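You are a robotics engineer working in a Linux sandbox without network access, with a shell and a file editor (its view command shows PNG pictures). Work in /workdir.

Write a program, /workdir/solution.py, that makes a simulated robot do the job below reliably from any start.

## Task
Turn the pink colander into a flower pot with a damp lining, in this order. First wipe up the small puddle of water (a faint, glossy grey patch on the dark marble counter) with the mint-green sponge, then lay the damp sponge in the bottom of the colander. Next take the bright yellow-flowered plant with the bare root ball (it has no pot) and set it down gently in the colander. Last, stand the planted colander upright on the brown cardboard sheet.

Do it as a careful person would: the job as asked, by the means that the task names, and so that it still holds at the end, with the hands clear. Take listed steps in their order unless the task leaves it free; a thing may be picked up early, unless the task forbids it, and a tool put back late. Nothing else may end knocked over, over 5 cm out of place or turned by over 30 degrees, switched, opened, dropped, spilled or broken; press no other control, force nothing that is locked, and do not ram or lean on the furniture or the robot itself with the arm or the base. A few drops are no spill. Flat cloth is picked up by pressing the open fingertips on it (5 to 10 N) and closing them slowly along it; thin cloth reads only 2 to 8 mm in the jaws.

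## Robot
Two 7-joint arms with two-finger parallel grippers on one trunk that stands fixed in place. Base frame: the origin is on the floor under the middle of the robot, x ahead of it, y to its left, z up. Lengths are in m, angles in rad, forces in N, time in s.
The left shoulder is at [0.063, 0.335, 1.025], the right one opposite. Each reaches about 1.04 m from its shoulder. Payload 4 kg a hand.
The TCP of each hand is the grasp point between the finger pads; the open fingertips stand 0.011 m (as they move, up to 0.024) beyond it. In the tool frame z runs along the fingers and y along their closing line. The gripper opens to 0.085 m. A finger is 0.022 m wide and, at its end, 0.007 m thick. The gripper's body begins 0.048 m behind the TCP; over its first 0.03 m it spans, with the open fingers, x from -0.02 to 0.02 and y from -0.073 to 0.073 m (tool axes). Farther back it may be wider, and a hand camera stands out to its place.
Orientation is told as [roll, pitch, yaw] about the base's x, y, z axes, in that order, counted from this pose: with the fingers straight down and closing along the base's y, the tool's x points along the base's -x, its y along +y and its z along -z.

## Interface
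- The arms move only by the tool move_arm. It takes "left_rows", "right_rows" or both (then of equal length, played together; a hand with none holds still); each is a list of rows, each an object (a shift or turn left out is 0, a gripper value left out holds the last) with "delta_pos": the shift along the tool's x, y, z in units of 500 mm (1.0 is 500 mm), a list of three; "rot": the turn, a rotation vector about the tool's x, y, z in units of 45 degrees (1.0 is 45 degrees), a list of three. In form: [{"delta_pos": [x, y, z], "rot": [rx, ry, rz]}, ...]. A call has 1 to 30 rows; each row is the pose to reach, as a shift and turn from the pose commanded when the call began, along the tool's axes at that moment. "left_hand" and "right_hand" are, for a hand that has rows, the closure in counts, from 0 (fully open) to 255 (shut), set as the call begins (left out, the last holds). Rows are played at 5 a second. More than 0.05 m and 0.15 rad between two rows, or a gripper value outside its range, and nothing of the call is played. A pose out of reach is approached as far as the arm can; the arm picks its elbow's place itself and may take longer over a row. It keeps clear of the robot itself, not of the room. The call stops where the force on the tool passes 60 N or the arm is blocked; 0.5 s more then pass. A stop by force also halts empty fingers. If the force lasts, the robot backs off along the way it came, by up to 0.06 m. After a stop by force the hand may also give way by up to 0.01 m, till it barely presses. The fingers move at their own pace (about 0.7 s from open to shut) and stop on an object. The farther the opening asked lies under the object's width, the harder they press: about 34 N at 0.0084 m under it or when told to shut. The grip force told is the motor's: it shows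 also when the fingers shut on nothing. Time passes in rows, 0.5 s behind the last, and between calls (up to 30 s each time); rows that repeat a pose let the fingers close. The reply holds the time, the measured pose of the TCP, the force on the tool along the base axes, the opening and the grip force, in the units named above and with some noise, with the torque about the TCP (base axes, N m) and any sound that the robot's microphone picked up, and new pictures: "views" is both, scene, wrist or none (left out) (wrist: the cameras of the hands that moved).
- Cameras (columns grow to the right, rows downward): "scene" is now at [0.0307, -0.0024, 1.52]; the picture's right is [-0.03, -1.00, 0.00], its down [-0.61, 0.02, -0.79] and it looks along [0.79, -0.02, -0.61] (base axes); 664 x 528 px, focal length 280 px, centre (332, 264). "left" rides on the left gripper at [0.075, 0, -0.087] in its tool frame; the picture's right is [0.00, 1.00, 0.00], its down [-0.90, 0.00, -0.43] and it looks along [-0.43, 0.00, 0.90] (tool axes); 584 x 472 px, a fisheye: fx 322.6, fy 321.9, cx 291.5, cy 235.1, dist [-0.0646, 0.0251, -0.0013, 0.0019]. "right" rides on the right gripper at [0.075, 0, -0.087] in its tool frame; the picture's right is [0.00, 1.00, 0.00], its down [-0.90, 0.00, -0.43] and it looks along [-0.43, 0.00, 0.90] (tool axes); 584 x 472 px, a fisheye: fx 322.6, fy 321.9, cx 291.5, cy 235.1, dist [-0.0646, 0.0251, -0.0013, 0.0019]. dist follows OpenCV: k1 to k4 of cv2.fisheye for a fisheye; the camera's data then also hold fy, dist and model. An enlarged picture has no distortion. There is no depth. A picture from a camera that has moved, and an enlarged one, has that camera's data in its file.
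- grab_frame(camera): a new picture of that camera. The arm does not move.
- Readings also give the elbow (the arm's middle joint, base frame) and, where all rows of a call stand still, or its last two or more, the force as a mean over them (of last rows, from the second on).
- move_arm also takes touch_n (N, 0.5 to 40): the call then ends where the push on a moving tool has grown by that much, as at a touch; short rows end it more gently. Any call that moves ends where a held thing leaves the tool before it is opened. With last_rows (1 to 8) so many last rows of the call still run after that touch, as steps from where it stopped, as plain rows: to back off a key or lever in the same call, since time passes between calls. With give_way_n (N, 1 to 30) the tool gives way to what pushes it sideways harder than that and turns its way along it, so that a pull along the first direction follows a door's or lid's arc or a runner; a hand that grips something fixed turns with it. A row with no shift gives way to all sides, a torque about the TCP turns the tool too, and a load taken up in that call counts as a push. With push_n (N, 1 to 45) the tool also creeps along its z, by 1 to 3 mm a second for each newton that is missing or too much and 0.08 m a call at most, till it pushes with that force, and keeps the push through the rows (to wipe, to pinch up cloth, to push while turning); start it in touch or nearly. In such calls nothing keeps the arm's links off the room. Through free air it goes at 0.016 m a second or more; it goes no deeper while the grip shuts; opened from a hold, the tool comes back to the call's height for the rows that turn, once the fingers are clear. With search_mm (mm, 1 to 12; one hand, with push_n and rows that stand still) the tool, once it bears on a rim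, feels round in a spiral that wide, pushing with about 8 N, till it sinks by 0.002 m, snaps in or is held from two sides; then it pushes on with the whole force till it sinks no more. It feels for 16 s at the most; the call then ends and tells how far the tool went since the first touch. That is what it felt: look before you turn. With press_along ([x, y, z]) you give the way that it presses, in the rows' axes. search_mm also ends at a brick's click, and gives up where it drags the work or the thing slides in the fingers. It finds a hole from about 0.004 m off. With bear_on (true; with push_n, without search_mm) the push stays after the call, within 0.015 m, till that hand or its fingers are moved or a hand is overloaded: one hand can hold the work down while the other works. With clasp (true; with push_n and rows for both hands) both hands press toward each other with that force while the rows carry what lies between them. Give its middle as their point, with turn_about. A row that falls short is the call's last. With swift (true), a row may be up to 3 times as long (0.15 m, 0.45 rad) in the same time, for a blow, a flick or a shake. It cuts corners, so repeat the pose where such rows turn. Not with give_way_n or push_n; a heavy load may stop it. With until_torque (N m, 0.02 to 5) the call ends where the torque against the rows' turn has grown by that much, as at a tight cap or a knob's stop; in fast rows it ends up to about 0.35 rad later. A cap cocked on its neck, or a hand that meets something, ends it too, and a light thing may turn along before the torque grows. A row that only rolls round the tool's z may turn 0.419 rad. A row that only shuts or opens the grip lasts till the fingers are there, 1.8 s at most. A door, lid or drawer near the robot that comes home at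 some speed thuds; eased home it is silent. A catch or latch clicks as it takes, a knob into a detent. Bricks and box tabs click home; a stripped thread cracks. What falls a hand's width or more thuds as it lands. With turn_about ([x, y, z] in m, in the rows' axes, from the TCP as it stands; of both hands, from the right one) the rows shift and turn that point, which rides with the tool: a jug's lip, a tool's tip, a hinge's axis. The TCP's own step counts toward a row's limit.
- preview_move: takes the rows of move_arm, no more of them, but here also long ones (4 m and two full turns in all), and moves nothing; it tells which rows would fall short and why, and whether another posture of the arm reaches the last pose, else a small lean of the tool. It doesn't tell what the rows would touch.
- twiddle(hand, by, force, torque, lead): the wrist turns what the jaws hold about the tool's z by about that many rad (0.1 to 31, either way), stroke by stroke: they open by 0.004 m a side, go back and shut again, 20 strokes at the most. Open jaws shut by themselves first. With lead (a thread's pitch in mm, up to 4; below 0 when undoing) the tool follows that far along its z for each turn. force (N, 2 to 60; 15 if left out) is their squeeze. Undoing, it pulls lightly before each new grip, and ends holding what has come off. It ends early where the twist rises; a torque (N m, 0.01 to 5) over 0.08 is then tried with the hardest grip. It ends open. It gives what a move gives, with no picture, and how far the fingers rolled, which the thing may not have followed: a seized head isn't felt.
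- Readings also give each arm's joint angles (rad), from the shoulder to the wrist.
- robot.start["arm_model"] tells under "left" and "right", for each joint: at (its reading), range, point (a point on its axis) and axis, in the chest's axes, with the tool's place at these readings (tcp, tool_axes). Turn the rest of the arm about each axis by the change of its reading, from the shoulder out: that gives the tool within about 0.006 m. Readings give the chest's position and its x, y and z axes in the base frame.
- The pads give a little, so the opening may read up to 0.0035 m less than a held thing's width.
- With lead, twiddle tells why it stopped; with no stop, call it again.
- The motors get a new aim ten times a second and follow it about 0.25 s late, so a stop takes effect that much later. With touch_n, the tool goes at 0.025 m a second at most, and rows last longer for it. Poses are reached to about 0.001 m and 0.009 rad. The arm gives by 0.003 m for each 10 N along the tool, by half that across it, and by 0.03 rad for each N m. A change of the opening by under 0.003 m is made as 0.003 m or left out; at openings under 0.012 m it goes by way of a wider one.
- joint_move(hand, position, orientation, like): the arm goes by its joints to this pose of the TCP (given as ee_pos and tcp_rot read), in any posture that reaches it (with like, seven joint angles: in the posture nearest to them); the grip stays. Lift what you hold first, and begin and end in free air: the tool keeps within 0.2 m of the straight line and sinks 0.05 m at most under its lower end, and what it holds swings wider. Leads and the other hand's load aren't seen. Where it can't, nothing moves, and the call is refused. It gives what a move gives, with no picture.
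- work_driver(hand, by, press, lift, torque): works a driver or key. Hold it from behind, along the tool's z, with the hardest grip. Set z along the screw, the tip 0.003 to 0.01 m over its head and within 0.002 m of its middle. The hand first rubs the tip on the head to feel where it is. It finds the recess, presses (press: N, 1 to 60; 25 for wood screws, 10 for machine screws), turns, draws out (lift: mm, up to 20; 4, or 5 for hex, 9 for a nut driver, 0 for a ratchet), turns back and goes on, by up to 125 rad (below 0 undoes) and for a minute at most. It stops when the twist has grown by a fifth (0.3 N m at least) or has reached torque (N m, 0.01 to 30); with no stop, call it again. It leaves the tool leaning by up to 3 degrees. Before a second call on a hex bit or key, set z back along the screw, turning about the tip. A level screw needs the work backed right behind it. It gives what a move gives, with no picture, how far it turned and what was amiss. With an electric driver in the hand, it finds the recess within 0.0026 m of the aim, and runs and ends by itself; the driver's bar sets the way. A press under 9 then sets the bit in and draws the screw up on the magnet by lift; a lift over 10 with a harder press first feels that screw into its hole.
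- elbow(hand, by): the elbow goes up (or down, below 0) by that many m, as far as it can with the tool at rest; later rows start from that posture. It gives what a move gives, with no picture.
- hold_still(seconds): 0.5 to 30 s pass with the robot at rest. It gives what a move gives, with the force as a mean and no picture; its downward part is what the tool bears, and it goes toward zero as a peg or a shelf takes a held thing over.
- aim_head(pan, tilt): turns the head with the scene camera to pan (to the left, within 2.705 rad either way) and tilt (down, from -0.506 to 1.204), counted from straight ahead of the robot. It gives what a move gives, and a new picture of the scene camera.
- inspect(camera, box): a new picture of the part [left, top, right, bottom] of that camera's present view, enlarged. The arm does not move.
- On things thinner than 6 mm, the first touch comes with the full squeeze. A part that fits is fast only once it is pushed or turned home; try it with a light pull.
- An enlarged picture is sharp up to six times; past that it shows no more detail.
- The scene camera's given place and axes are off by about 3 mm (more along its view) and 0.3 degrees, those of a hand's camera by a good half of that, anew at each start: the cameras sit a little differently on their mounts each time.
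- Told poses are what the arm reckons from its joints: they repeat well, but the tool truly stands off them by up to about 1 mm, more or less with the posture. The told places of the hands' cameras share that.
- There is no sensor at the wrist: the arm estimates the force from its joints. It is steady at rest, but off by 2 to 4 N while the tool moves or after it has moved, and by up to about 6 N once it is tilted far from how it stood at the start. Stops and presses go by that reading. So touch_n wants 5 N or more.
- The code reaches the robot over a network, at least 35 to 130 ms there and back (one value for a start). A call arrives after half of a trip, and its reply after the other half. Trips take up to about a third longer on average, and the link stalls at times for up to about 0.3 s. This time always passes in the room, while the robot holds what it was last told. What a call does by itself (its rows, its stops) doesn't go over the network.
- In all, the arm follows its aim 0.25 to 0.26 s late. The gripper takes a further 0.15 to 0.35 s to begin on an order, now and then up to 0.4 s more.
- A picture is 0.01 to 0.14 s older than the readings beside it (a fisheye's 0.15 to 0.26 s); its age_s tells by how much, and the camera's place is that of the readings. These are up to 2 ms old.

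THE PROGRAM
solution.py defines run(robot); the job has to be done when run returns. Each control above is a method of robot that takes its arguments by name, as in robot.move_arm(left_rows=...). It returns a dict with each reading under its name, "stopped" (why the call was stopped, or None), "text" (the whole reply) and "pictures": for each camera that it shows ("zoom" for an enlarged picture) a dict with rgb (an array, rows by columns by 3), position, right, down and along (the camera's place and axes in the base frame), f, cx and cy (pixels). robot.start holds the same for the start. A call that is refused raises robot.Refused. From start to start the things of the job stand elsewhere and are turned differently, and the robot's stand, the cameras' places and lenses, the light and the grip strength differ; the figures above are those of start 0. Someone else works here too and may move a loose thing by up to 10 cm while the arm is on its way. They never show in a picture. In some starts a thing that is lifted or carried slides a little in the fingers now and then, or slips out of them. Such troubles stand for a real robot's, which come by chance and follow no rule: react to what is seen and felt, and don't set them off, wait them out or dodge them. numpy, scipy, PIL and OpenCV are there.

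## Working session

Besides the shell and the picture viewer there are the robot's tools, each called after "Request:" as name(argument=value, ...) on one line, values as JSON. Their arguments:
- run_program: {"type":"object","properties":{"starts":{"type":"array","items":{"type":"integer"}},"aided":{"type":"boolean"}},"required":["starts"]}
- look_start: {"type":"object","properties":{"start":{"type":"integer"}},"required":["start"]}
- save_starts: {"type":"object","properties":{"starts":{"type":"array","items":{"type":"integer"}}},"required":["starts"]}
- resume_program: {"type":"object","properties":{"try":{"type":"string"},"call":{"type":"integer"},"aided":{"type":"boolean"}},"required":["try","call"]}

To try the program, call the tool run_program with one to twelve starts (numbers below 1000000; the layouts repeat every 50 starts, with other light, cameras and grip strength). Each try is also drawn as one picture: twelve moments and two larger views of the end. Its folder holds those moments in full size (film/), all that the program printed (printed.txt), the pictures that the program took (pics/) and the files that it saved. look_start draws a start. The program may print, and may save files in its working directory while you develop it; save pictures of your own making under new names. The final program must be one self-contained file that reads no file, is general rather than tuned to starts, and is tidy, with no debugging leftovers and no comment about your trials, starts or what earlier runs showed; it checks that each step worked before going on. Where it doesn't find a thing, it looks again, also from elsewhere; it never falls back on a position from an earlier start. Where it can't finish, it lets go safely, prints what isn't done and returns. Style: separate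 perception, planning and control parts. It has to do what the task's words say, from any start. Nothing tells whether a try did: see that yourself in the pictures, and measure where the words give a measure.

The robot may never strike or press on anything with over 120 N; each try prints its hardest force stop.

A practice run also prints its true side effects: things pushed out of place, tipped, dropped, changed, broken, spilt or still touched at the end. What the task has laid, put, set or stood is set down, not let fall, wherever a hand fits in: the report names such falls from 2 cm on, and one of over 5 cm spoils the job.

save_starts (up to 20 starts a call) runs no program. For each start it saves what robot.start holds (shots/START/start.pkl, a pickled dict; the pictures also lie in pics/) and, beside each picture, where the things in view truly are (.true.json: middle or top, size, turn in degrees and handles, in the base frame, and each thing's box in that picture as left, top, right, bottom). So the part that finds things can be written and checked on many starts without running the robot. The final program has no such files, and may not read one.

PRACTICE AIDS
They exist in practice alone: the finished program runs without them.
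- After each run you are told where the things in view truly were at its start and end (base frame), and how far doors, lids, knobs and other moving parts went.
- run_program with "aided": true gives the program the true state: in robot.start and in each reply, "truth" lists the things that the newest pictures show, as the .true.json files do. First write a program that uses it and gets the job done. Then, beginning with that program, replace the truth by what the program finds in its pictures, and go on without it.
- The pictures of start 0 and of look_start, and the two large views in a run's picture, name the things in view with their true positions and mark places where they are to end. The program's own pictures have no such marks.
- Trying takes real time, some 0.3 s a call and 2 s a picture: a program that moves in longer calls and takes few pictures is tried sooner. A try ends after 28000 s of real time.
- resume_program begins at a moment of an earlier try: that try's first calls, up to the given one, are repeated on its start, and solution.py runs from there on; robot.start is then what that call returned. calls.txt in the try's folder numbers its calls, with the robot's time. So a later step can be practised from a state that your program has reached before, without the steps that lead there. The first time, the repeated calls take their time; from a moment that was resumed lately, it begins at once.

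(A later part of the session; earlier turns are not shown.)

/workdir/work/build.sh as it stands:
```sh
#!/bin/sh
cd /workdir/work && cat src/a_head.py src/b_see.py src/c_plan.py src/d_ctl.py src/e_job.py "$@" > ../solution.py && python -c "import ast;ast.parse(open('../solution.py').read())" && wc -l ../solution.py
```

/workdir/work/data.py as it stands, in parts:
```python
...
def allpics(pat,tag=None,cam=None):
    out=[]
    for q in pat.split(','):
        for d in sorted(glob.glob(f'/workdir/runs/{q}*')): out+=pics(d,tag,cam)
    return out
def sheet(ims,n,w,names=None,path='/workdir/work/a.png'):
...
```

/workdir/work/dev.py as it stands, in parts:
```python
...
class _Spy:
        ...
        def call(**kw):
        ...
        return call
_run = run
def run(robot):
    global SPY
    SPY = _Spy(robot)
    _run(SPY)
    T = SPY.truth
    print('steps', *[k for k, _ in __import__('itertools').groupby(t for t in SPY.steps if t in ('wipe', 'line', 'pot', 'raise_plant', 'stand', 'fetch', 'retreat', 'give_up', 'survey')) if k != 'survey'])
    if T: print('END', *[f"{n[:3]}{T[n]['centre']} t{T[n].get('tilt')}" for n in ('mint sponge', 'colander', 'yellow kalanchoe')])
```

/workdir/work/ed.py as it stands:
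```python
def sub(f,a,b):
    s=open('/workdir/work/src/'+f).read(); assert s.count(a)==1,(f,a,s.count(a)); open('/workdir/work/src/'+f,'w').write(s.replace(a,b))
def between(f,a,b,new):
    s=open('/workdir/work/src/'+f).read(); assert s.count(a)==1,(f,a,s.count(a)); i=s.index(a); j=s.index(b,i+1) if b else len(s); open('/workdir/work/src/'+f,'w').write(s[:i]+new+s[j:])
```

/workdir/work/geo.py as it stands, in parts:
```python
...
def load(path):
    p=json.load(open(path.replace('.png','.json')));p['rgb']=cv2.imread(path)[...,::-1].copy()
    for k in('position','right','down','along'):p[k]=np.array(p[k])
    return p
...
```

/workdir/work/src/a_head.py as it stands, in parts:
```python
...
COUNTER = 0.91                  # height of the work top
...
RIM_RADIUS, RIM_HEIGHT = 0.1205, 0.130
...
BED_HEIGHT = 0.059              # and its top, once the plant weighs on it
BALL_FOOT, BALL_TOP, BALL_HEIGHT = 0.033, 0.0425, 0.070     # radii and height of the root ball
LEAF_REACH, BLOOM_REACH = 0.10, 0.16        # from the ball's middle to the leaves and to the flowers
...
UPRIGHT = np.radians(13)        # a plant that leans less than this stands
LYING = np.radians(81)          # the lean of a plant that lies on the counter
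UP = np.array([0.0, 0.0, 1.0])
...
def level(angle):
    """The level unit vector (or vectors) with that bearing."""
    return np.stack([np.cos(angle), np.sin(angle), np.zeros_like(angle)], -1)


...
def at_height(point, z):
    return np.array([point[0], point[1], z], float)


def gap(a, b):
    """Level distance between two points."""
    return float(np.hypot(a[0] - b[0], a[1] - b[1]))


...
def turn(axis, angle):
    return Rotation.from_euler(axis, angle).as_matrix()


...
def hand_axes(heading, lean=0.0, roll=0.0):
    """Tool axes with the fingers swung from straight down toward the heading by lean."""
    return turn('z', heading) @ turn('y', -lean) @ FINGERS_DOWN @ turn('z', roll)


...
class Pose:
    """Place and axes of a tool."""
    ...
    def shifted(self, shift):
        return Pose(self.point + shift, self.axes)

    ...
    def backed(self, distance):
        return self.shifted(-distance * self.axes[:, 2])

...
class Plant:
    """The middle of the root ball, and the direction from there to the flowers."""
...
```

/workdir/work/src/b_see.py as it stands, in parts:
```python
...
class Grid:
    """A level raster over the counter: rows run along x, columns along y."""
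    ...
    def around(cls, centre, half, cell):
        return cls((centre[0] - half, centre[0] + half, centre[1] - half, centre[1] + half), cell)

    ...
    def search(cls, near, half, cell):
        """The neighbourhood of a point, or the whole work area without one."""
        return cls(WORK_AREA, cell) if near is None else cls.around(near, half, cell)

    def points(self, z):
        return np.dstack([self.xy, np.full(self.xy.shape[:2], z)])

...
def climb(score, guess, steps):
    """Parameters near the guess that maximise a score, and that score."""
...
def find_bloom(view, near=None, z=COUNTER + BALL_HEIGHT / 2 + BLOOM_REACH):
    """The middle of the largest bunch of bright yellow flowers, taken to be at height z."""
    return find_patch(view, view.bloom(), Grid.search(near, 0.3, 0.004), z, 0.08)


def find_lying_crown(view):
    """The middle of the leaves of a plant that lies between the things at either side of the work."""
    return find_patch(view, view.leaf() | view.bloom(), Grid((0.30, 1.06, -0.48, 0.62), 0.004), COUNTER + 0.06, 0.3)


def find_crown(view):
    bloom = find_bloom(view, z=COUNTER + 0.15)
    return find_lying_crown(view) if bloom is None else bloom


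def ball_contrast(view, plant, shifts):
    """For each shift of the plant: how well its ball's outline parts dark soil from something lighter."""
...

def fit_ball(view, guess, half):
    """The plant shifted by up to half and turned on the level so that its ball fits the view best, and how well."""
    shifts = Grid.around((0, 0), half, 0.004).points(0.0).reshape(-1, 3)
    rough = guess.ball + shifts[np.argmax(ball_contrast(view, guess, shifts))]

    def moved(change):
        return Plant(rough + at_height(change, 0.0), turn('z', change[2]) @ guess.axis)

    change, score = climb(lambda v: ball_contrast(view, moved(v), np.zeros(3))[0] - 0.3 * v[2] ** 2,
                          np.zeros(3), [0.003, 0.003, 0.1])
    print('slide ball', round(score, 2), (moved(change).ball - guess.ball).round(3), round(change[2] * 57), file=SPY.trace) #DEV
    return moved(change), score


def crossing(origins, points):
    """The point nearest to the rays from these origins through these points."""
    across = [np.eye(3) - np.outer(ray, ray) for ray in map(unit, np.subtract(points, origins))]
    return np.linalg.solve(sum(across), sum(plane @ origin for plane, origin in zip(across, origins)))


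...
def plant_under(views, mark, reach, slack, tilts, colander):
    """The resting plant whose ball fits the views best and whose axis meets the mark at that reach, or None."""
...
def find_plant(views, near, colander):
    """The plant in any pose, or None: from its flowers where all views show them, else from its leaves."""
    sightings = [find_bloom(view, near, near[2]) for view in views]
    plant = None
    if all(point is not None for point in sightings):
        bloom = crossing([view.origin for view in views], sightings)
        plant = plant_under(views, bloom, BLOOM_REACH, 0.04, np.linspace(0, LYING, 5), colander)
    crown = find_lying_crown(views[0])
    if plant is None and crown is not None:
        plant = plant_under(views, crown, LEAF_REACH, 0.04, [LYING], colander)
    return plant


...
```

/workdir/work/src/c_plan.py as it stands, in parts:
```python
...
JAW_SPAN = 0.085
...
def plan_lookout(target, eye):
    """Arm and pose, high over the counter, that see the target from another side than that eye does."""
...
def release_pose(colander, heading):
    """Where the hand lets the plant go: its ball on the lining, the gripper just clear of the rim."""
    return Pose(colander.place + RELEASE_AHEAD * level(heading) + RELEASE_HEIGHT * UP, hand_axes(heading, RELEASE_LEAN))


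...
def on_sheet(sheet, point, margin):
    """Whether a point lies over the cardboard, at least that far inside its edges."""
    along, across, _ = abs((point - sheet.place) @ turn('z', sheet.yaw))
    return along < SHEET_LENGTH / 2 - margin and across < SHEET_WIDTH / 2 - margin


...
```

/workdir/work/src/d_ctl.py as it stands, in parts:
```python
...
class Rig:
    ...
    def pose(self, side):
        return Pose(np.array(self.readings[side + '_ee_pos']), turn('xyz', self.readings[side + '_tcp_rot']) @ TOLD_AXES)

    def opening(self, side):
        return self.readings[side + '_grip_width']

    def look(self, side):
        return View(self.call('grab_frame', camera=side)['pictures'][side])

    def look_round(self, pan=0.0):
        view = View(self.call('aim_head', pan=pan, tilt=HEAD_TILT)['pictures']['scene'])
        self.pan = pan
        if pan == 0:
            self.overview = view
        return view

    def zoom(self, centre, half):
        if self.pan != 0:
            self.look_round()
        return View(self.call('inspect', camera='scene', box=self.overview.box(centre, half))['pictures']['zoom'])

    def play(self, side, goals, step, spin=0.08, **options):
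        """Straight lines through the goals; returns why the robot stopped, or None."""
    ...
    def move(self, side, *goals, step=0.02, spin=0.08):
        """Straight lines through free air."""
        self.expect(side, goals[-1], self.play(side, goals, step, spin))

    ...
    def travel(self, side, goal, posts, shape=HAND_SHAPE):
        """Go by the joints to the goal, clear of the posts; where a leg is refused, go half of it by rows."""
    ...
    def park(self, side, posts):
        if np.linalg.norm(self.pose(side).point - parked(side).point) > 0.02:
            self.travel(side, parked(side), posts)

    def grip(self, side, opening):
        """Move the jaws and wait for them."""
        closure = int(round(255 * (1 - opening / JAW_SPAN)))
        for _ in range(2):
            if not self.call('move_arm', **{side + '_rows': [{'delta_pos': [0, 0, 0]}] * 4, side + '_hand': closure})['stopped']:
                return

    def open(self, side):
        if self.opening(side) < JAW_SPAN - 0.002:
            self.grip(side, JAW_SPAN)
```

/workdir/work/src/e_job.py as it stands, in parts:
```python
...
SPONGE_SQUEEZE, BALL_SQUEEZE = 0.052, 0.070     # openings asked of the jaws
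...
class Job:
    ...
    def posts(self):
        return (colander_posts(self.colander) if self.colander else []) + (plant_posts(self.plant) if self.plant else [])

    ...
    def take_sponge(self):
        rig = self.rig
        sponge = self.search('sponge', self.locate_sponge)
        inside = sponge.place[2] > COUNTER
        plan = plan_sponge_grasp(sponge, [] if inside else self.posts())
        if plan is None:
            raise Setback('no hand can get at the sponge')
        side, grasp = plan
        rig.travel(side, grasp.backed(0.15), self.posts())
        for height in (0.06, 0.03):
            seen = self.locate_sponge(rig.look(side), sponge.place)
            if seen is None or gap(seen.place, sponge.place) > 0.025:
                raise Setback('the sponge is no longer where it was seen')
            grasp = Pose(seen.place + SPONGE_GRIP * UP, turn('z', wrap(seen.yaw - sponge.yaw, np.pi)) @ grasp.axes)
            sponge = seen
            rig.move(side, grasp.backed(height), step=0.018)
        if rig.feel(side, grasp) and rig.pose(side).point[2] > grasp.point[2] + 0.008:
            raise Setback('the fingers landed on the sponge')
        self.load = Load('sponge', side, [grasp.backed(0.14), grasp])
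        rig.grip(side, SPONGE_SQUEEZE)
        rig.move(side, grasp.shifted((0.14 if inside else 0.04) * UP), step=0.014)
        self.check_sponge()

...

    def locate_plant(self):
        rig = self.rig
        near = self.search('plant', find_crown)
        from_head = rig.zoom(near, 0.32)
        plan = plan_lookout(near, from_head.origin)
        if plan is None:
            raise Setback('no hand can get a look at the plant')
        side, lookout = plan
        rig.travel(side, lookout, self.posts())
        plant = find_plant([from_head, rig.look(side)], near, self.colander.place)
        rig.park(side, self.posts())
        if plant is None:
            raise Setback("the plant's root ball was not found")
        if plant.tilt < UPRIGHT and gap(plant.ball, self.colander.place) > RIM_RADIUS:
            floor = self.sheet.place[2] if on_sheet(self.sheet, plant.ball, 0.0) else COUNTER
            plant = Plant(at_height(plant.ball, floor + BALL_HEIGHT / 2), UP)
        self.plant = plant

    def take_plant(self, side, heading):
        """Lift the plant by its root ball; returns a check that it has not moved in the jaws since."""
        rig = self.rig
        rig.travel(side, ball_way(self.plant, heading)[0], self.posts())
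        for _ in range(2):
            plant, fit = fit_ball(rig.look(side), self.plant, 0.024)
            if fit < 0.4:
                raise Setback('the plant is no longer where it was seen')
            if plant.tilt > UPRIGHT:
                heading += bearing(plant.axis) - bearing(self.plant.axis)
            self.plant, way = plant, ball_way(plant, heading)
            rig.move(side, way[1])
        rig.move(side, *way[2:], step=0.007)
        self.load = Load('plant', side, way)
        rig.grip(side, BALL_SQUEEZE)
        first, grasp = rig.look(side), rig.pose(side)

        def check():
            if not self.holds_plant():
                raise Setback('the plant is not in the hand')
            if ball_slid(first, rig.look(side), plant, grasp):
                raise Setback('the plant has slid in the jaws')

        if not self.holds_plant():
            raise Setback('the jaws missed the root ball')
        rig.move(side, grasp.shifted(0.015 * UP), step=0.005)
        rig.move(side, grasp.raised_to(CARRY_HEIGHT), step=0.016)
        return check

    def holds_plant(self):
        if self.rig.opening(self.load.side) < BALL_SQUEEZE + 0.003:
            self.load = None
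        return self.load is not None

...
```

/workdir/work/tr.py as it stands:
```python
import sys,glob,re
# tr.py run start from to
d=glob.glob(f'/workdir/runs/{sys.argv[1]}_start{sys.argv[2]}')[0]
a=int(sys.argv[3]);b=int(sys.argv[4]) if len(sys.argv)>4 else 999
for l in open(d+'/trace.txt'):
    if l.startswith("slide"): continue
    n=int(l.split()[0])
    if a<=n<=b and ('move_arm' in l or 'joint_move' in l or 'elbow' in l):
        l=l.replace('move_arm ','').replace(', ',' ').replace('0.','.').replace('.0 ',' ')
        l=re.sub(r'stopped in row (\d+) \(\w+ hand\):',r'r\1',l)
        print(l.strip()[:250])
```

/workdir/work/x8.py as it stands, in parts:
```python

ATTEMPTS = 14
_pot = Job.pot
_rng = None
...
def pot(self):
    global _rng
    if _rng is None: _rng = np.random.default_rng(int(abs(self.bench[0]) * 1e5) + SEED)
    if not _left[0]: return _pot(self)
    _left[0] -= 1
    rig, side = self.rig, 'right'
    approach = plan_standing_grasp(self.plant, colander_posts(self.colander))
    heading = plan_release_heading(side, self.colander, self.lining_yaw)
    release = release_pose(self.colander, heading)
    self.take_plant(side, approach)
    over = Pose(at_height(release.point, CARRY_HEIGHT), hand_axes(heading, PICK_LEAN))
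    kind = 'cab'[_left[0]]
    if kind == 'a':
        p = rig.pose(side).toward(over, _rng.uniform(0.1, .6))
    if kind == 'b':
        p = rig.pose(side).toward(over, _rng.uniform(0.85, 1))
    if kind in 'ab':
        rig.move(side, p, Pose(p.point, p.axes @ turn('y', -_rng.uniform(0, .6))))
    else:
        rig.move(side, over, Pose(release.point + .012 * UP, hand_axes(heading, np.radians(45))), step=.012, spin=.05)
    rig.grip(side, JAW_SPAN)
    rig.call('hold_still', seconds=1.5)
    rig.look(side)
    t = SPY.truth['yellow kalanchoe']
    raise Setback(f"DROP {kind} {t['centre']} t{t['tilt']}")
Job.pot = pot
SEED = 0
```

```bash
cd /workdir/work; python tr.py 043 6 69 84 | cut -c1-200; echo; python tr.py 043 5 139 156 | cut -c1-200; echo; grep -E 'slide plant|stand move_arm|fetch move_arm' ../runs/043_start0/trace.txt | tail -22 | cut -c1-100; python tr.py 043 0 230 330 | grep -E 'set_colander|locate_pl' | cut -c1-200
```

```text
69 137.3 pot.take_plant r [.4962 .3192 1.1154] F [.2 -.4 -6.2] w .0802 g 27.9 q [1.3 .6 .3 1.5 -.8 -.2 .5] | co[.534 -.009 .976] 72 t0 ye[.493 .315 1.188] 143 t3
70 142.8 pot r [.5325 .0486 1.115] F [-1.2 -1.1 -5.5] w .0802 g 27.8 q [-.3 .5 -1.3 1.6 .6 .6 -.2] | co[.534 -.009 .976] 72 t0 ye[.55 .068 1.184] 15 t28
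71 144.6 pot r [.5327 .0487 1.1144] F [-.2 -1.3 -5.1] w .0855 g .6 q [-.3 .5 -1.3 1.6 .6 .6 -.2] | co[.534 -.009 .976] 72 t0 ye[.559 .079 1.153] 149 t47
74 151.3 retreat.put_down r [.4978 .3199 1.1159] F [-.9 -.8 -4.0] w .0851 g .1 q [.9 .6 -.2 1.5 2.1 .4 -2.1] | co[.334 -.11 .096] -34 t36 ye[.374 .312 .099] -26 t75
75 154.7 retreat.put_down r [.4971 .3203 .9782] F [-1.4 .2 -4.1] w .0851 g  q [.8 .8 -.4 1.6 2.5 .7 -2.5] | co[.33 -.212 .09] -47 t70 ye[.349 .313 .064] -17 t81
76 156.9 retreat.put_down r [.4975 .3194 .9499] F [-.7 -.7 -2.9] w .0851 g .1 q [.8 .9 -.4 1.7 2.6 .7 -2.5] | co[.33 -.212 .09] -47 t70 ye[.349 .313 .064] -17 t81
77 158.3 retreat.put_down r [.4975 .3195 .9504] F [-.7 -.7 -3.0] w .0851 g  q [.8 .9 -.4 1.7 2.6 .7 -2.5] | co[.33 -.212 .09] -47 t70 ye[.349 .313 .064] -17 t81
78 164.5 retreat.put_down r [.4192 .2385 1.0241] F [-.5 .8 -4.6] w .0851 g .1 q [.8 .6 -.5 2 2.5 .8 -2.5] | co[.33 -.212 .09] -47 t70 ye[.349 .313 .064] -17 t81
79 166.9 survey.clear_hands joint_move r [.498 .0356 1.3985] F [.3 .5 -6.3] w .0851 g .1 q [.6  -.4 1.9 2.2 .9 -2.3] |
80 169.5 survey.clear_hands joint_move r [.597 -.3459 1.3894] F [1.4 .8 -5.5] w .0851 g  q [.4  -.1 1.7 1.7 1 -1.7] |
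81 172 survey.clear_hands joint_move r [.4602 -.6124 1.3231] F [1.9 1.9 -2.3] w .0851 g  q [.1 - .1 1.6 1.1 1.2 -1.1] |
82 176.1 survey.clear_hands joint_move r [.219 -.6865 1.28] F [.3 -.1 -.5] w .0851 g .1 q [-.9 -.1 .2 1.2  1.6 -.0] |

139 296.6 pot r [.5656 -.1739 1.0311] F [1 1.3 -5.0] w .0804 g 3.9 q [-.9 .8 -1.5 1.9 .8 .5 .1] | co[.557 -.184 .976] -3 t0 ye[.584 -.158 1.099] 15 t27
140 298.2 pot r [.5655 -.1739 1.031] F [.5 1.1 -2.2] w .0852 g .1 q [-.9 .8 -1.5 1.9 .8 .5 .1] | co[.557 -.184 .976] -3 t0 ye[.593 -.142 1.079] 144 t39
143 306.9 retreat.put_down r [.6021 .2564 1.1142] F [1.6 1.9 -2.6] w .0852 g  q [.8 .6  1.4 .9  -.9] | co[.59 -.044 1.0] 18 t70 ye[.581 .113 .977] 166 t86
144 308.6 retreat.put_down r [.6122 .3563 1.1147] F [1.7 2.3 -2.3] w .0852 g .1 q [1.1 .8 .2 1.1 .8  -1.0] | co[.59 -.044 1.0] 18 t70 ye[.581 .113 .976] 166 t86
145 312 retreat.put_down r [.6113 .357 .9786] F [.8 1.9 -2.1] w .0852 g .2 q [1.3 1 .7 1.3 .4 -.3 -1.0] | co[.59 -.044 1.0] 18 t70 ye[.581 .113 .976] 166 t86
146 314.1 retreat.put_down r [.6107 .3561 .9512] F [1.7 1.7 .0] w .0852 g  q [1.3 1.1 .8 1.3 .4 -.4 -1.0] | co[.59 -.044 1.0] 18 t70 ye[.581 .113 .976] 166 t86
147 315.5 retreat.put_down r [.6108 .3557 .9506] F [1.6 2.7 .1] w .0852 g  q [1.3 1.1 .8 1.3 .4 -.4 -1.0] | co[.59 -.044 1.0] 18 t70 ye[.581 .113 .976] 166 t86
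148 321.7 retreat.put_down r [.533 .2757 1.0239] F [.8 3.4 -2.6] w .0852 g  q [1.5 .8 .9 1.7 .4 -.5 -.9] | co[.591 -.055 1.0] 19 t70 ye[.559 .062 1.009] -17 t67
149 324.1 survey.clear_hands joint_move r [.6825 -.1951 1.1731] F [1.8 4.7 2.3] w .0849 g  q [.8 .2 .7 1.8 .4  -.8] |
150 326.6 survey.clear_hands joint_move r [.4695 -.5014 1.2464] F [1.4 1.5 -.1] w .0852 g  q [.2 -.4 .4 1.9 .2 .5 -.4] |
151 33.8 survey.clear_hands joint_move r [.2181 -.6862 1.2807] F [2.3  .1] w .0852 g  q [-1.1 -.1  1.2 - 1.6 .0] |

slide plant 0.16 0.59 [ 0.716  0.364 -0.005 -0.014]
slide plant 0.16 0.6 [ 0.715  0.364 -0.028 -0.025]
slide plant 0.16 0.57 [ 0.616 -0.119 -0.254  0.872]
slide plant 0.16 0.54 [ 0.505  0.222  0.034 -0.071]
slide plant 0.16 0.53 [ 0.505  0.222  0.038 -0.07 ]
slide plant 0.16 0.81 [ 0.586 -0.138  0.076 -0.116]
slide plant 0.1 0.31 [0.793 0.531 1.058 0.781]
slide plant 0.16 0.7 [ 0.59  -0.141 -0.038 -0.089]
slide plant 0.1 0.31 [0.792 0.53  1.158 0.758]
slide plant 0.1 0.34 [0.782 0.527 1.117 0.891]
slide plant 0.1 0.33 [0.785 0.528 1.112 0.852]
slide plant 0.1 0.32 [0.792 0.53  1.128 0.872]
slide plant 0.1 0.36 [0.784 0.525 1.094 0.756]
slide plant 0.1 0.32 [0.793 0.532 1.096 0.809]
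slide plant 0.1 0.29 [0.791 0.53  1.118 0.849]
slide plant 0.1 0.34 [0.785 0.526 1.044 0.805]
slide plant 0.1 0.27 [0.791 0.531 1.137 0.847]
slide plant 0.1 0.34 [0.784 0.528 1.116 0.878]
slide plant 0.1 0.31 [0.791 0.53  1.14  0.807]
slide plant 0.1 0.29 [0.792 0.53  1.131 0.874]
slide plant 0.1 0.33 [0.783 0.528 1.109 0.864]
slide plant 0.1 0.34 [0.784 0.527 1.118 0.913]
254 55.4 locate_plant joint_move r [.5909 -.4381 1.28] F [2.2 -2.4 .8] w .0852 g  q [-.7 .4 - 1 -1 1.6 1.4] | co[.585 -.141 .976] -5 t0 ye[.603 -.138 1.081] -67 t4
256 556 locate_plant joint_move r [.2186 -.6864 1.2798] F [-.2 .7 -2.1] w .0852 g .1 q [-1 -.1 .1 1.2  1.6 -.0] | co[.585 -.141 .976] -5 t0 ye[.603 -.138 1.081] -67 t4
268 585.8 stand.carry_colander.set_colander_down l [.7925 .0553 1.0115] F [-.5 1.7 -.9] w .0048 g 32 q [.3 1 -.3 .5 .2 1.3 1.5] | co[.888 .016 .981] -8 t1 ye[.901 .011 1.086] -96 t4
269 587.8 stand.carry_colander.set_colander_down l [.7945 .0551 1.0112] F [-1.5 1.4 2.4] w .04 g  q [.3 1 -.3 .4 .2 1.3 1.5] | co[.888 .017 .98] -79 t0 ye[.905 .012 1.084] -95 t4
270 59.3 stand.carry_colander.set_colander_down l [.7651 .065 1.0849] F [-1 .7 1.7] w .04 g .1 q [.3 .9 -.3 .4 .2 1.4 1.5] | co[.888 .017 .98] -79 t0 ye[.905 .012 1.084] -95 t4
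279 607.6 locate_plant joint_move l [.4901 .6455 1.2802] F [-1.4 .3 -.2] w .0852 g .1 q [-1.1 .2 .1 1.3 -.9 1.4 1.4] | co[.888 .017 .98] -79 t0 ye[.905 .012 1.084] -95 t4
281 613 locate_plant joint_move l [.2187 .6865 1.28] F [-.3 .9 1.9] w .0852 g  q [-1 -.1 .1 1.2  1.6 -.0] | co[.888 .017 .98] -79 t0 ye[.905 .012 1.084] -95 t4
292 639.9 fetch.carry_colander.set_colander_down l [.5136 -.0691 1.0078] F [-1.3 .9 -.2] w .004 g 3.7 q [.6 .5 -.1 1.5 .1 .8 1.5] | co[.587 -.141 .978] -104 t1 ye[.597 -.151 1.083] -12 t4
293 643.5 fetch.carry_colander.set_colander_down l [.5128 -.0688 1.0068] F [-1.2 -.5 1.6] w .04 g  q [.6 .5 -.1 1.5 .1 .8 1.5] | co[.587 -.141 .976] -103 t0 ye[.6 -.153 1.081] -12 t4
294 646 fetch.carry_colander.set_colander_down l [.4901 -.0482 1.0794] F [-2 .3 1.5] w .04 g .1 q [.6 .3 -.1 1.4 .1 1 1.5] | co[.587 -.141 .976] -103 t0 ye[.6 -.153 1.081] -12 t4
303 664.1 locate_plant joint_move r [.5709 -.4397 1.2802] F [3.3 -.4 -.3] w .0852 g  q [-.7 .4 - 1.1 -1 1.7 1.5] | co[.587 -.141 .976] -103 t0 ye[.6 -.153 1.081] -12 t4
305 669.7 locate_plant joint_move r [.2186 -.6859 1.2802] F [1.3  -1.4] w .0852 g .1 q [-1 -.1 .1 1.2  1.6 .0] | co[.587 -.141 .976] -103 t0 ye[.6 -.153 1.081] -12 t4
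316 699.1 stand.carry_colander.set_colander_down l [.7951 .054 1.0126] F [-1.4 -.3 -4.8] w .0036 g 3.3 q [.3 1 -.1 .5 .1 1.3 1.5] | co[.892 .022 .982] -102 t1 ye[.903 .014 1.087] -118 t4
317 701.9 stand.carry_colander.set_colander_down l [.7958 .0543 1.0132] F [-1.9 -.3 1.2] w .04 g  q [.3 1 -.1 .4 .1 1.3 1.5] | co[.892 .022 .98] -102 t0 ye[.905 .011 1.084] -118 t4
318 704.5 stand.carry_colander.set_colander_down l [.7658 .0653 1.0865] F [-1 .7 .6] w .04 g  q [.3 .9 -.1 .4 .1 1.4 1.6] | co[.892 .022 .98] -102 t0 ye[.905 .011 1.084] -118 t4
327 722.2 locate_plant joint_move l [.4904 .6458 1.28] F [-.6 .3 1.0] w .0852 g .1 q [-1.1 .2 - 1.3 -.9 1.4 1.3] | co[.892 .022 .98] -102 t0 ye[.905 .011 1.084] -118 t4
329 727.6 locate_plant joint_move l [.2186 .6861 1.2802] F [2.3 1 1.8] w .0852 g  q [-1 -.1 .1 1.2  1.6 .0] | co[.892 .022 .98] -102 t0 ye[.905 .011 1.084] -118 t4
```

```bash
cd /workdir/work; python tr.py 043 2 186 305 | grep -E 'raise|line' | cut -c1-190; sed -n '/^18[0-9] /,/^21[0-9] /p' ../runs/043_start2/trace.txt | grep slide; python - <<'EOF'
from data import *
P=allpics('043_start2','raise_plant*')[3:]+allpics('043_start2','line*')[3:]
P=[p for p in P if p['cam']!='scene'][:16]
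sheet([p['rgb'] for p in P],4,360,[p['tag'][-22:] for p in P])
EOF
```

```text
192 418.7 raise_plant.take_plant joint_move r [.4732 -.446 1.2278] F [-1.4 -2.1 .6] w .0853 g .1 q [-.3 .1  1.2 -.1 1.6 .4] | co[.45 -.061 .976] -82 t0 ye[.469  1.036] 47 t49
193 421.6 raise_plant.take_plant joint_move r [.4439 -.0704 1.1701] F [.6 -.7 .2] w .0853 g .2 q [.5 .3 - 1.2 -.1 1.6 .7] | co[.45 -.061 .976] -82 t0 ye[.469  1.036] 47 t49
195 423.7 raise_plant.take_plant r [.4663 -.0677 1.0796] F [-2.2 -1.1 1.6] w .0853 g  q [.5 .3 - 1.4 -.1 1.3 .8] | co[.45 -.061 .976] -82 t0 ye[.469  1.036] 47 t49
210 455.6 raise_plant.take_plant joint_move r [.4738 -.4482 1.2281] F [ -1.4 -.3] w .0853 g .1 q [-.4 .1 -.1 1.2 - 1.6 .4] | co[.45 -.061 .976] -82 t0 ye[.469  1.036] 47 t49
211 458.5 raise_plant.take_plant joint_move r [.446 -.0709 1.1701] F [-.2 .5 -.6] w .0853 g .1 q [.5 .3 -.1 1.2 -.1 1.6 .7] | co[.45 -.061 .976] -82 t0 ye[.469  1.036] 47 t49
213 46.6 raise_plant.take_plant r [.4676 -.068 1.079] F [-.6 1.5 1.2] w .0853 g  q [.4 .3 -.1 1.4 -.1 1.3 .8] | co[.45 -.061 .976] -82 t0 ye[.469  1.036] 47 t49
215 461.7 raise_plant.take_plant r [.4721 -.0602 1.081] F [-1 .1 -.6] w .0853 g .1 q [.5 .4 - 1.3 -.1 1.4 .9] | co[.45 -.061 .976] -82 t0 ye[.469  1.036] 47 t49
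216 465.7 raise_plant.take_plant r [.4758 -.0404 1.0265] F [-.3 -6.7 1.4] w .086 g .8 q [.5 .4 -.1 1.4 -.1 1.2 .9] | co[.452 -.047 .976] -82 t0 ye[.47 .015 1.036] 48 t49
217 467.4 raise_plant.take_plant r [.4757 -.0404 1.0266] F [-.1 -6.5 1.8] w .0856 g 2.6 q [.5 .4 -.1 1.4 -.1 1.2 .9] | co[.452 -.047 .976] -82 t0 ye[.47 .015 1.036] 48 t49
219 468.6 raise_plant.take_plant r [.475 -.0374 1.0356] F [.1 -1 -2.6] w .0856 g 2.7 q [.5 .4 -.1 1.4 -.1 1.2 .9] | co[.453 -.047 .976] -81 t0 ye[.469 .018 1.045] 48 t49
220 47.6 raise_plant.take_plant r [.4756 -.041 1.116] F [-.4 -.4 -2.4] w .0856 g 2.5 q [.5 .4 -.1 1.2 -.1 1.5 .9] | co[.453 -.047 .976] -81 t0 ye[.47 .014 1.125] 48 t49
221 474.1 raise_plant joint_move r [.6352 .1097 1.1902] F [-1 -2 -3.8] w .0848 g 21 q [.9 .5 .2 1 .2 .9 -.0] | co[.461 -.045 .976] -81 t0 ye[.656 .155 1.218] 9 t27
222 477.5 raise_plant joint_move r [.5778 .4182 1.1147] F [-2.6 -.6 -1.9] w .0848 g 21 q [1.3 .9 .4 .9 .5 .3 -.9] | co[.461 -.045 .976] -81 t0 ye[.588 .445 1.164] 17 t4
223 481 raise_plant.put_down r [.5778 .4185 .9783] F [-2.2 -.3 -3.3] w .0848 g 2.8 q [1.4 1.1 .8 1.1 .4 - -1.2] | co[.461 -.045 .976] -81 t0 ye[.588 .445 1.027] 17 t4
224 482.8 raise_plant.put_down r [.578 .4193 .9749] F [-1.6 1.6 -1.3] w .0844 g 21.1 q [1.4 1.1 .8 1.1 .4 - -1.2] | co[.461 -.045 .976] -81 t0 ye[.59 .447 1.023] 17 t1 STOP r6 the force on t
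225 484.9 raise_plant.put_down r [.5782 .4184 .9747] F [-1.5 1.9 -.7] w .0853 g .1 q [1.4 1.1 .8 1.1 .4 - -1.2] | co[.461 -.045 .976] -81 t0 ye[.591 .447 1.023] 18 t0
226 492.2 raise_plant.put_down r [.4986 .3528 1.0117] F [-.4 .2 -2.2] w .0853 g  q [1.6 1 .9 1.5 .1 -.2 -.8] | co[.461 -.045 .976] -81 t0 ye[.591 .447 1.023] 18 t0
227 494.1 raise_plant.put_down r [.4918 .3455 1.024] F [-.2 -.3 -1.5] w .0853 g .1 q [1.6 .9 .9 1.5 -.1 -.2 -.6] | co[.461 -.045 .976] -81 t0 ye[.591 .447 1.023] 18 t0
244 528.3 line.take_sponge joint_move r [.4816 -.4357 1.2071] F [ -2.2 1.8] w .0853 g  q [-.3 .2 -.1 1.2  1.6 .4] | mi[.429 -.05 .969]  t co[.461 -.045 .976] -81 t0
245 531.4 line.take_sponge joint_move r [.4287 -.045 1.1251] F [-.2 -.8 .0] w .0853 g .1 q [.6 .4 - 1.1  1.6 .9] | mi[.429 -.05 .969]  t co[.461 -.045 .976] -81 t0
247 533.7 line.take_sponge r [.4274 -.0546 1.0348] F [-1.1 -.4 1.8] w .0853 g .2 q [.6 .4 - 1.4  1.3 .8] | mi[.429 -.05 .969]  t co[.461 -.045 .976] -81 t0
249 534.8 line.take_sponge r [.4257 -.0577 1.0054] F [-.2 1.1 1.4] w .0853 g  q [.6 .4 - 1.5  1.2 .8] | mi[.429 -.05 .969]  t co[.461 -.045 .976] -81 t0
250 537 line.take_sponge r [.4268 -.0572 .9842] F [1 -.2 .7] w .0853 g  q [.6 .4 - 1.5  1.2 .8] | mi[.425 -.05 .969]  t co[.457 -.045 .976] -8 t0 STOP r8 the force on the tool changed by as 
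276 585.5 line.take_sponge joint_move r [.4796 -.4359 1.2068] F [1.5 -1.2 -.7] w .0853 g .1 q [-.3 .2 - 1.2  1.6 .5] | mi[.425 -.05 .969]  t co[.457 -.045 .976] -8 t0
277 588.5 line.take_sponge joint_move r [.426 -.0459 1.1253] F [.2 -1.1 -.1] w .0853 g  q [.6 .4 - 1.2  1.6 .9] | mi[.425 -.05 .969]  t co[.457 -.045 .976] -8 t0
279 59.8 line.take_sponge r [.4225 -.0548 1.0346] F [-1.6 -1.2 .3] w .0853 g .1 q [.6 .4 - 1.4  1.3 .8] | mi[.425 -.05 .969]  t co[.457 -.045 .976] -8 t0
281 591.9 line.take_sponge r [.4226 -.0589 1.0049] F [-1.3 -.8 2.4] w .0853 g .2 q [.6 .4 - 1.5  1.2 .8] | mi[.425 -.05 .969]  t co[.457 -.045 .976] -8 t0
282 594 line.take_sponge r [.4235 -.0572 .984] F [-.1 .1 .5] w .0853 g .1 q [.6 .4 - 1.6  1.2 .8] | mi[.422 -.05 .969]  t co[.454 -.045 .976] -8 t0 STOP r8 the force on the tool changed by a
297 625.3 line.take_sponge joint_move r [.4787 -.4343 1.2065] F [-.4 -2.3 .0] w .0853 g  q [-.3 .2 - 1.2  1.6 .4] | mi[.421 -.051 .969]  t co[.453 -.045 .976] -79 t0
298 628.2 line.take_sponge joint_move r [.4216 -.0467 1.1247] F [-.2 -1.9 1.9] w .0853 g  q [.6 .4 - 1.2  1.6 .9] | mi[.421 -.051 .969]  t co[.453 -.045 .976] -79 t0
300 63.7 line.take_sponge r [.4188 -.0544 1.0352] F [.4 -.5 .0] w .0853 g .1 q [.6 .4 - 1.4  1.3 .8] | mi[.421 -.051 .969]  t co[.453 -.045 .976] -79 t0
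302 631.9 line.take_sponge r [.4194 -.0584 1.0049] F [1 -.7 .5] w .0853 g  q [.6 .4 - 1.5  1.2 .8] | mi[.421 -.051 .969]  t co[.453 -.045 .976] -79 t0
303 634.2 line.take_sponge r [.4204 -.0575 .9804] F [1.2 -1 .8] w .0853 g  q [.6 .4 - 1.6  1.2 .8] | mi[.418 -.051 .968]  t co[.449 -.046 .976] -8 t0 STOP r8 the force on the tool changed by
304 636.2 line.take_sponge r [.4199 -.0586 .9803] F [-1.1 -.5 .6] w .0528 g 2.8 q [.6 .4 - 1.6  1.2 .8] | mi[.421 -.051 .965]  t co[.448 -.046 .976] -79 t0
305 639.1 line.take_sponge r [.4188 -.058 1.1147] F [-1.7 -.4 -1.4] w .0524 g 3 q [.6 .3 -.1 1.2  1.6 .9] | mi[.421 -.051 1.095]  t co[.448 -.046 .976] -79 t0
slide plant 0.16 0.5 [ 0.449 -0.055  0.33   0.983]
slide ball 0.52 [0.022 0.003 0.   ] 2
slide ball 0.38 [0.002 0.004 0.   ] -1
slide plant 0.16 0.57 [ 0.451 -0.056  0.329  0.988]
```

View /workdir/work/a.png

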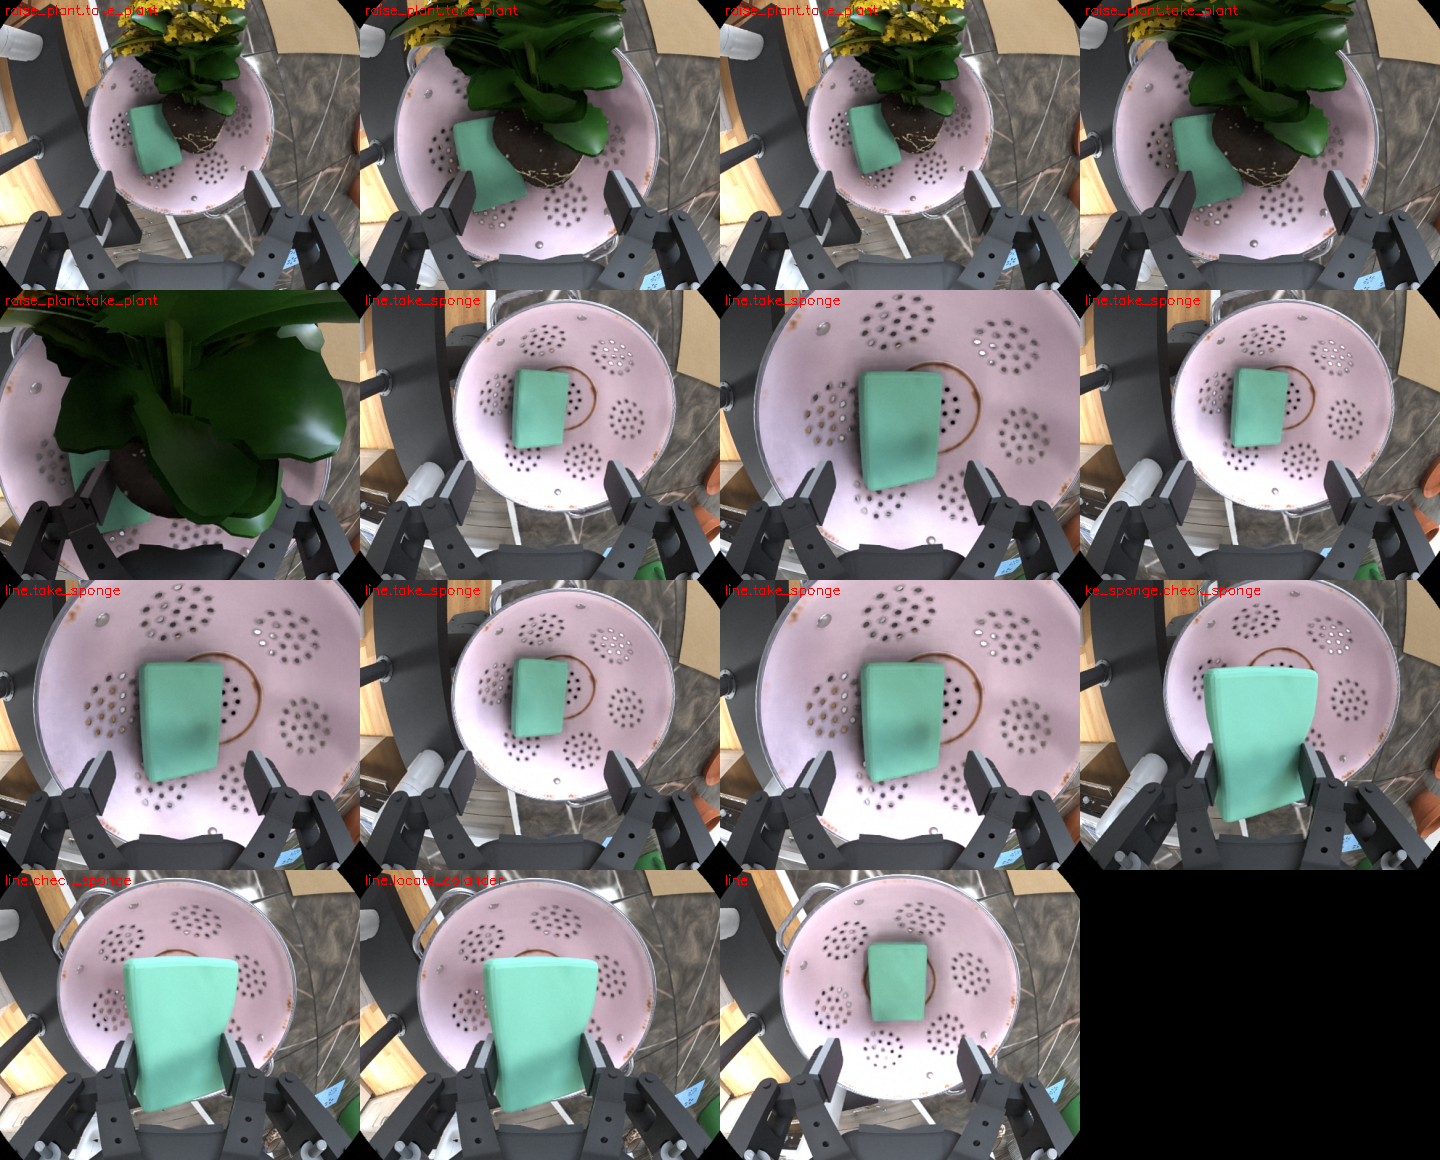

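```bash
cd /workdir/work; python - <<'EOF'
from ed import *
between('b_see.py','def fit_ball','def crossing','''def fit_ball(view, guess):
    """The plant moved so that its ball fits a near view best, and how well. A standing one keeps its height."""
    fallen = guess.tilt > UPRIGHT
    grid = Grid.around((0, 0), 0.028, 0.004)
    shifts = np.reshape([grid.points(z) for z in (np.arange(-0.03, 0.021, 0.01) if fallen else [0.0])], (-1, 3))
    rough = shifts[np.argmax(ball_contrast(view, guess, shifts) - 60 * shifts[:, 2] ** 2)]

    def moved(change):
        return Plant(guess.ball + change[:3], turn('z', change[3]) @ guess.axis)

    change, score = climb(lambda v: ball_contrast(view, moved(v), np.zeros(3))[0] - 60 * v[2] ** 2 - 0.3 * v[3] ** 2,
                          np.append(rough, 0.0), [0.003, 0.003, 0.005 * fallen, 0.1 * fallen])
    print('slide ball', round(score, 2), change.round(3), file=SPY.trace) #DEV
    return moved(change), score


''')
sub('e_job.py','fit_ball(rig.look(side), self.plant, 0.024)','fit_ball(rig.look(side), self.plant)')
sub('e_job.py','if fit < 0.4:','if fit < (0.3 if plant.tilt > UPRIGHT else 0.4):')
sub('b_see.py','''    bloom = find_bloom(view, z=COUNTER + 0.15)
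    return find_lying_crown(view) if bloom is None else bloom
''','''    """Roughly where the plant's crown is: low over the counter, high over the colander, or lying."""
    for z in (COUNTER + 0.15, COUNTER + BED_HEIGHT + BALL_HEIGHT / 2 + BLOOM_REACH):
        bloom = find_bloom(view, z=z)
        if bloom is not None:
            return bloom
    return find_lying_crown(view)
''')
sub('b_see.py','''    if plant is None and crown is not None:
        plant = plant_under(views, crown, LEAF_REACH, 0.04, [LYING], colander)
''','''    if plant is None and crown is not None and any(point is not None for point in sightings):
        plant = plant_under(views, crown, LEAF_REACH, 0.04, [LYING], colander)
''')
between('e_job.py','    def locate_plant','    def take_plant','''    def inspect_plant(self, view):
        """The plant that this view shows, from a closer look by the head and one by a hand; or None."""
        rig = self.rig
        near = find_crown(view)
        plan = None if near is None else plan_lookout(near, rig.overview.origin)
        if plan is None:
            return None
        side, lookout = plan
        from_head = rig.zoom(near, 0.32)
        rig.travel(side, lookout, self.posts())
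        from_hand = rig.look(side)
        rig.park(side, self.posts())
        return find_plant([from_head, from_hand], near, self.colander.place)

    def locate_plant(self):
        plant = self.search('plant', self.inspect_plant)
        if plant.tilt < UPRIGHT and gap(plant.ball, self.colander.place) > RIM_RADIUS:
            floor = self.sheet.place[2] if on_sheet(self.sheet, plant.ball, 0.0) else COUNTER
            plant = Plant(at_height(plant.ball, floor + BALL_HEIGHT / 2), UP)
        self.plant = plant

''')
sub('e_job.py','''> grasp.point[2] + 0.008:''','''> grasp.point[2] + (0.025 if inside else 0.008):''')
sub('e_job.py','''        if self.rig.opening(self.load.side) < BALL_SQUEEZE + 0.003:''','''        if self.rig.opening(self.load.side) < BALL_SQUEEZE + 0.003:''')
s=open('x8.py').read()
a=s.index("    if kind in 'ab':");b=s.index("    t = SPY.truth")
s=s[:a]+'''    if kind in 'ab':
        rig.move(side, p)
        d = np.array([_rng.uniform(0, .015), _rng.uniform(-.012, .012), -_rng.uniform(0, .012)])
        rig.call('move_arm', right_rows=[{'delta_pos': (d * max(k - 1, 0) / .5).tolist()} for k in range(1, 8)], right_hand=0)
        rig.play(side, [rig.pose(side).backed(.03)], .03)
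    else:
        rig.move(side, over, release_pose(self.colander, heading).shifted(.004 * UP + .012 * level(heading)), step=.012, spin=.05)
        rig.move(side, Pose(rig.pose(side).point, hand_axes(heading, np.radians(49))))
        rig.grip(side, JAW_SPAN)
        rig.move(side, Pose(rig.pose(side).point - .025 * level(heading), hand_axes(heading, np.radians(45))), step=.006)
    self.load = None
    rig.call('hold_still', seconds=1.5)
    rig.look(side); rig.look_round()
'''+s[b:]
s=s.replace('ATTEMPTS = 14','ATTEMPTS = 8')
open('x8.py','w').write(s)
s=open('dev.py').read()
s=s.replace("_run = run\n","""_run = run
_seen = []
def print(*a, **k):
    import builtins
    if 'file' in k: return builtins.print(*a, **k)
    if str(a[0]).startswith('   at'):
        if _seen.count(_seen[-1]) < 3: builtins.print(_seen[-1][9:].replace('; the commanded pose is now the measured one', ''), a[0].strip())
    elif str(a[0]).startswith('Setback'): _seen.append(a[0])
    else: builtins.print(*a, **k)
""")
open('dev.py','w').write(s)
EOF
./build.sh dev.py x8.py
```

```text
1507 ../solution.py
```

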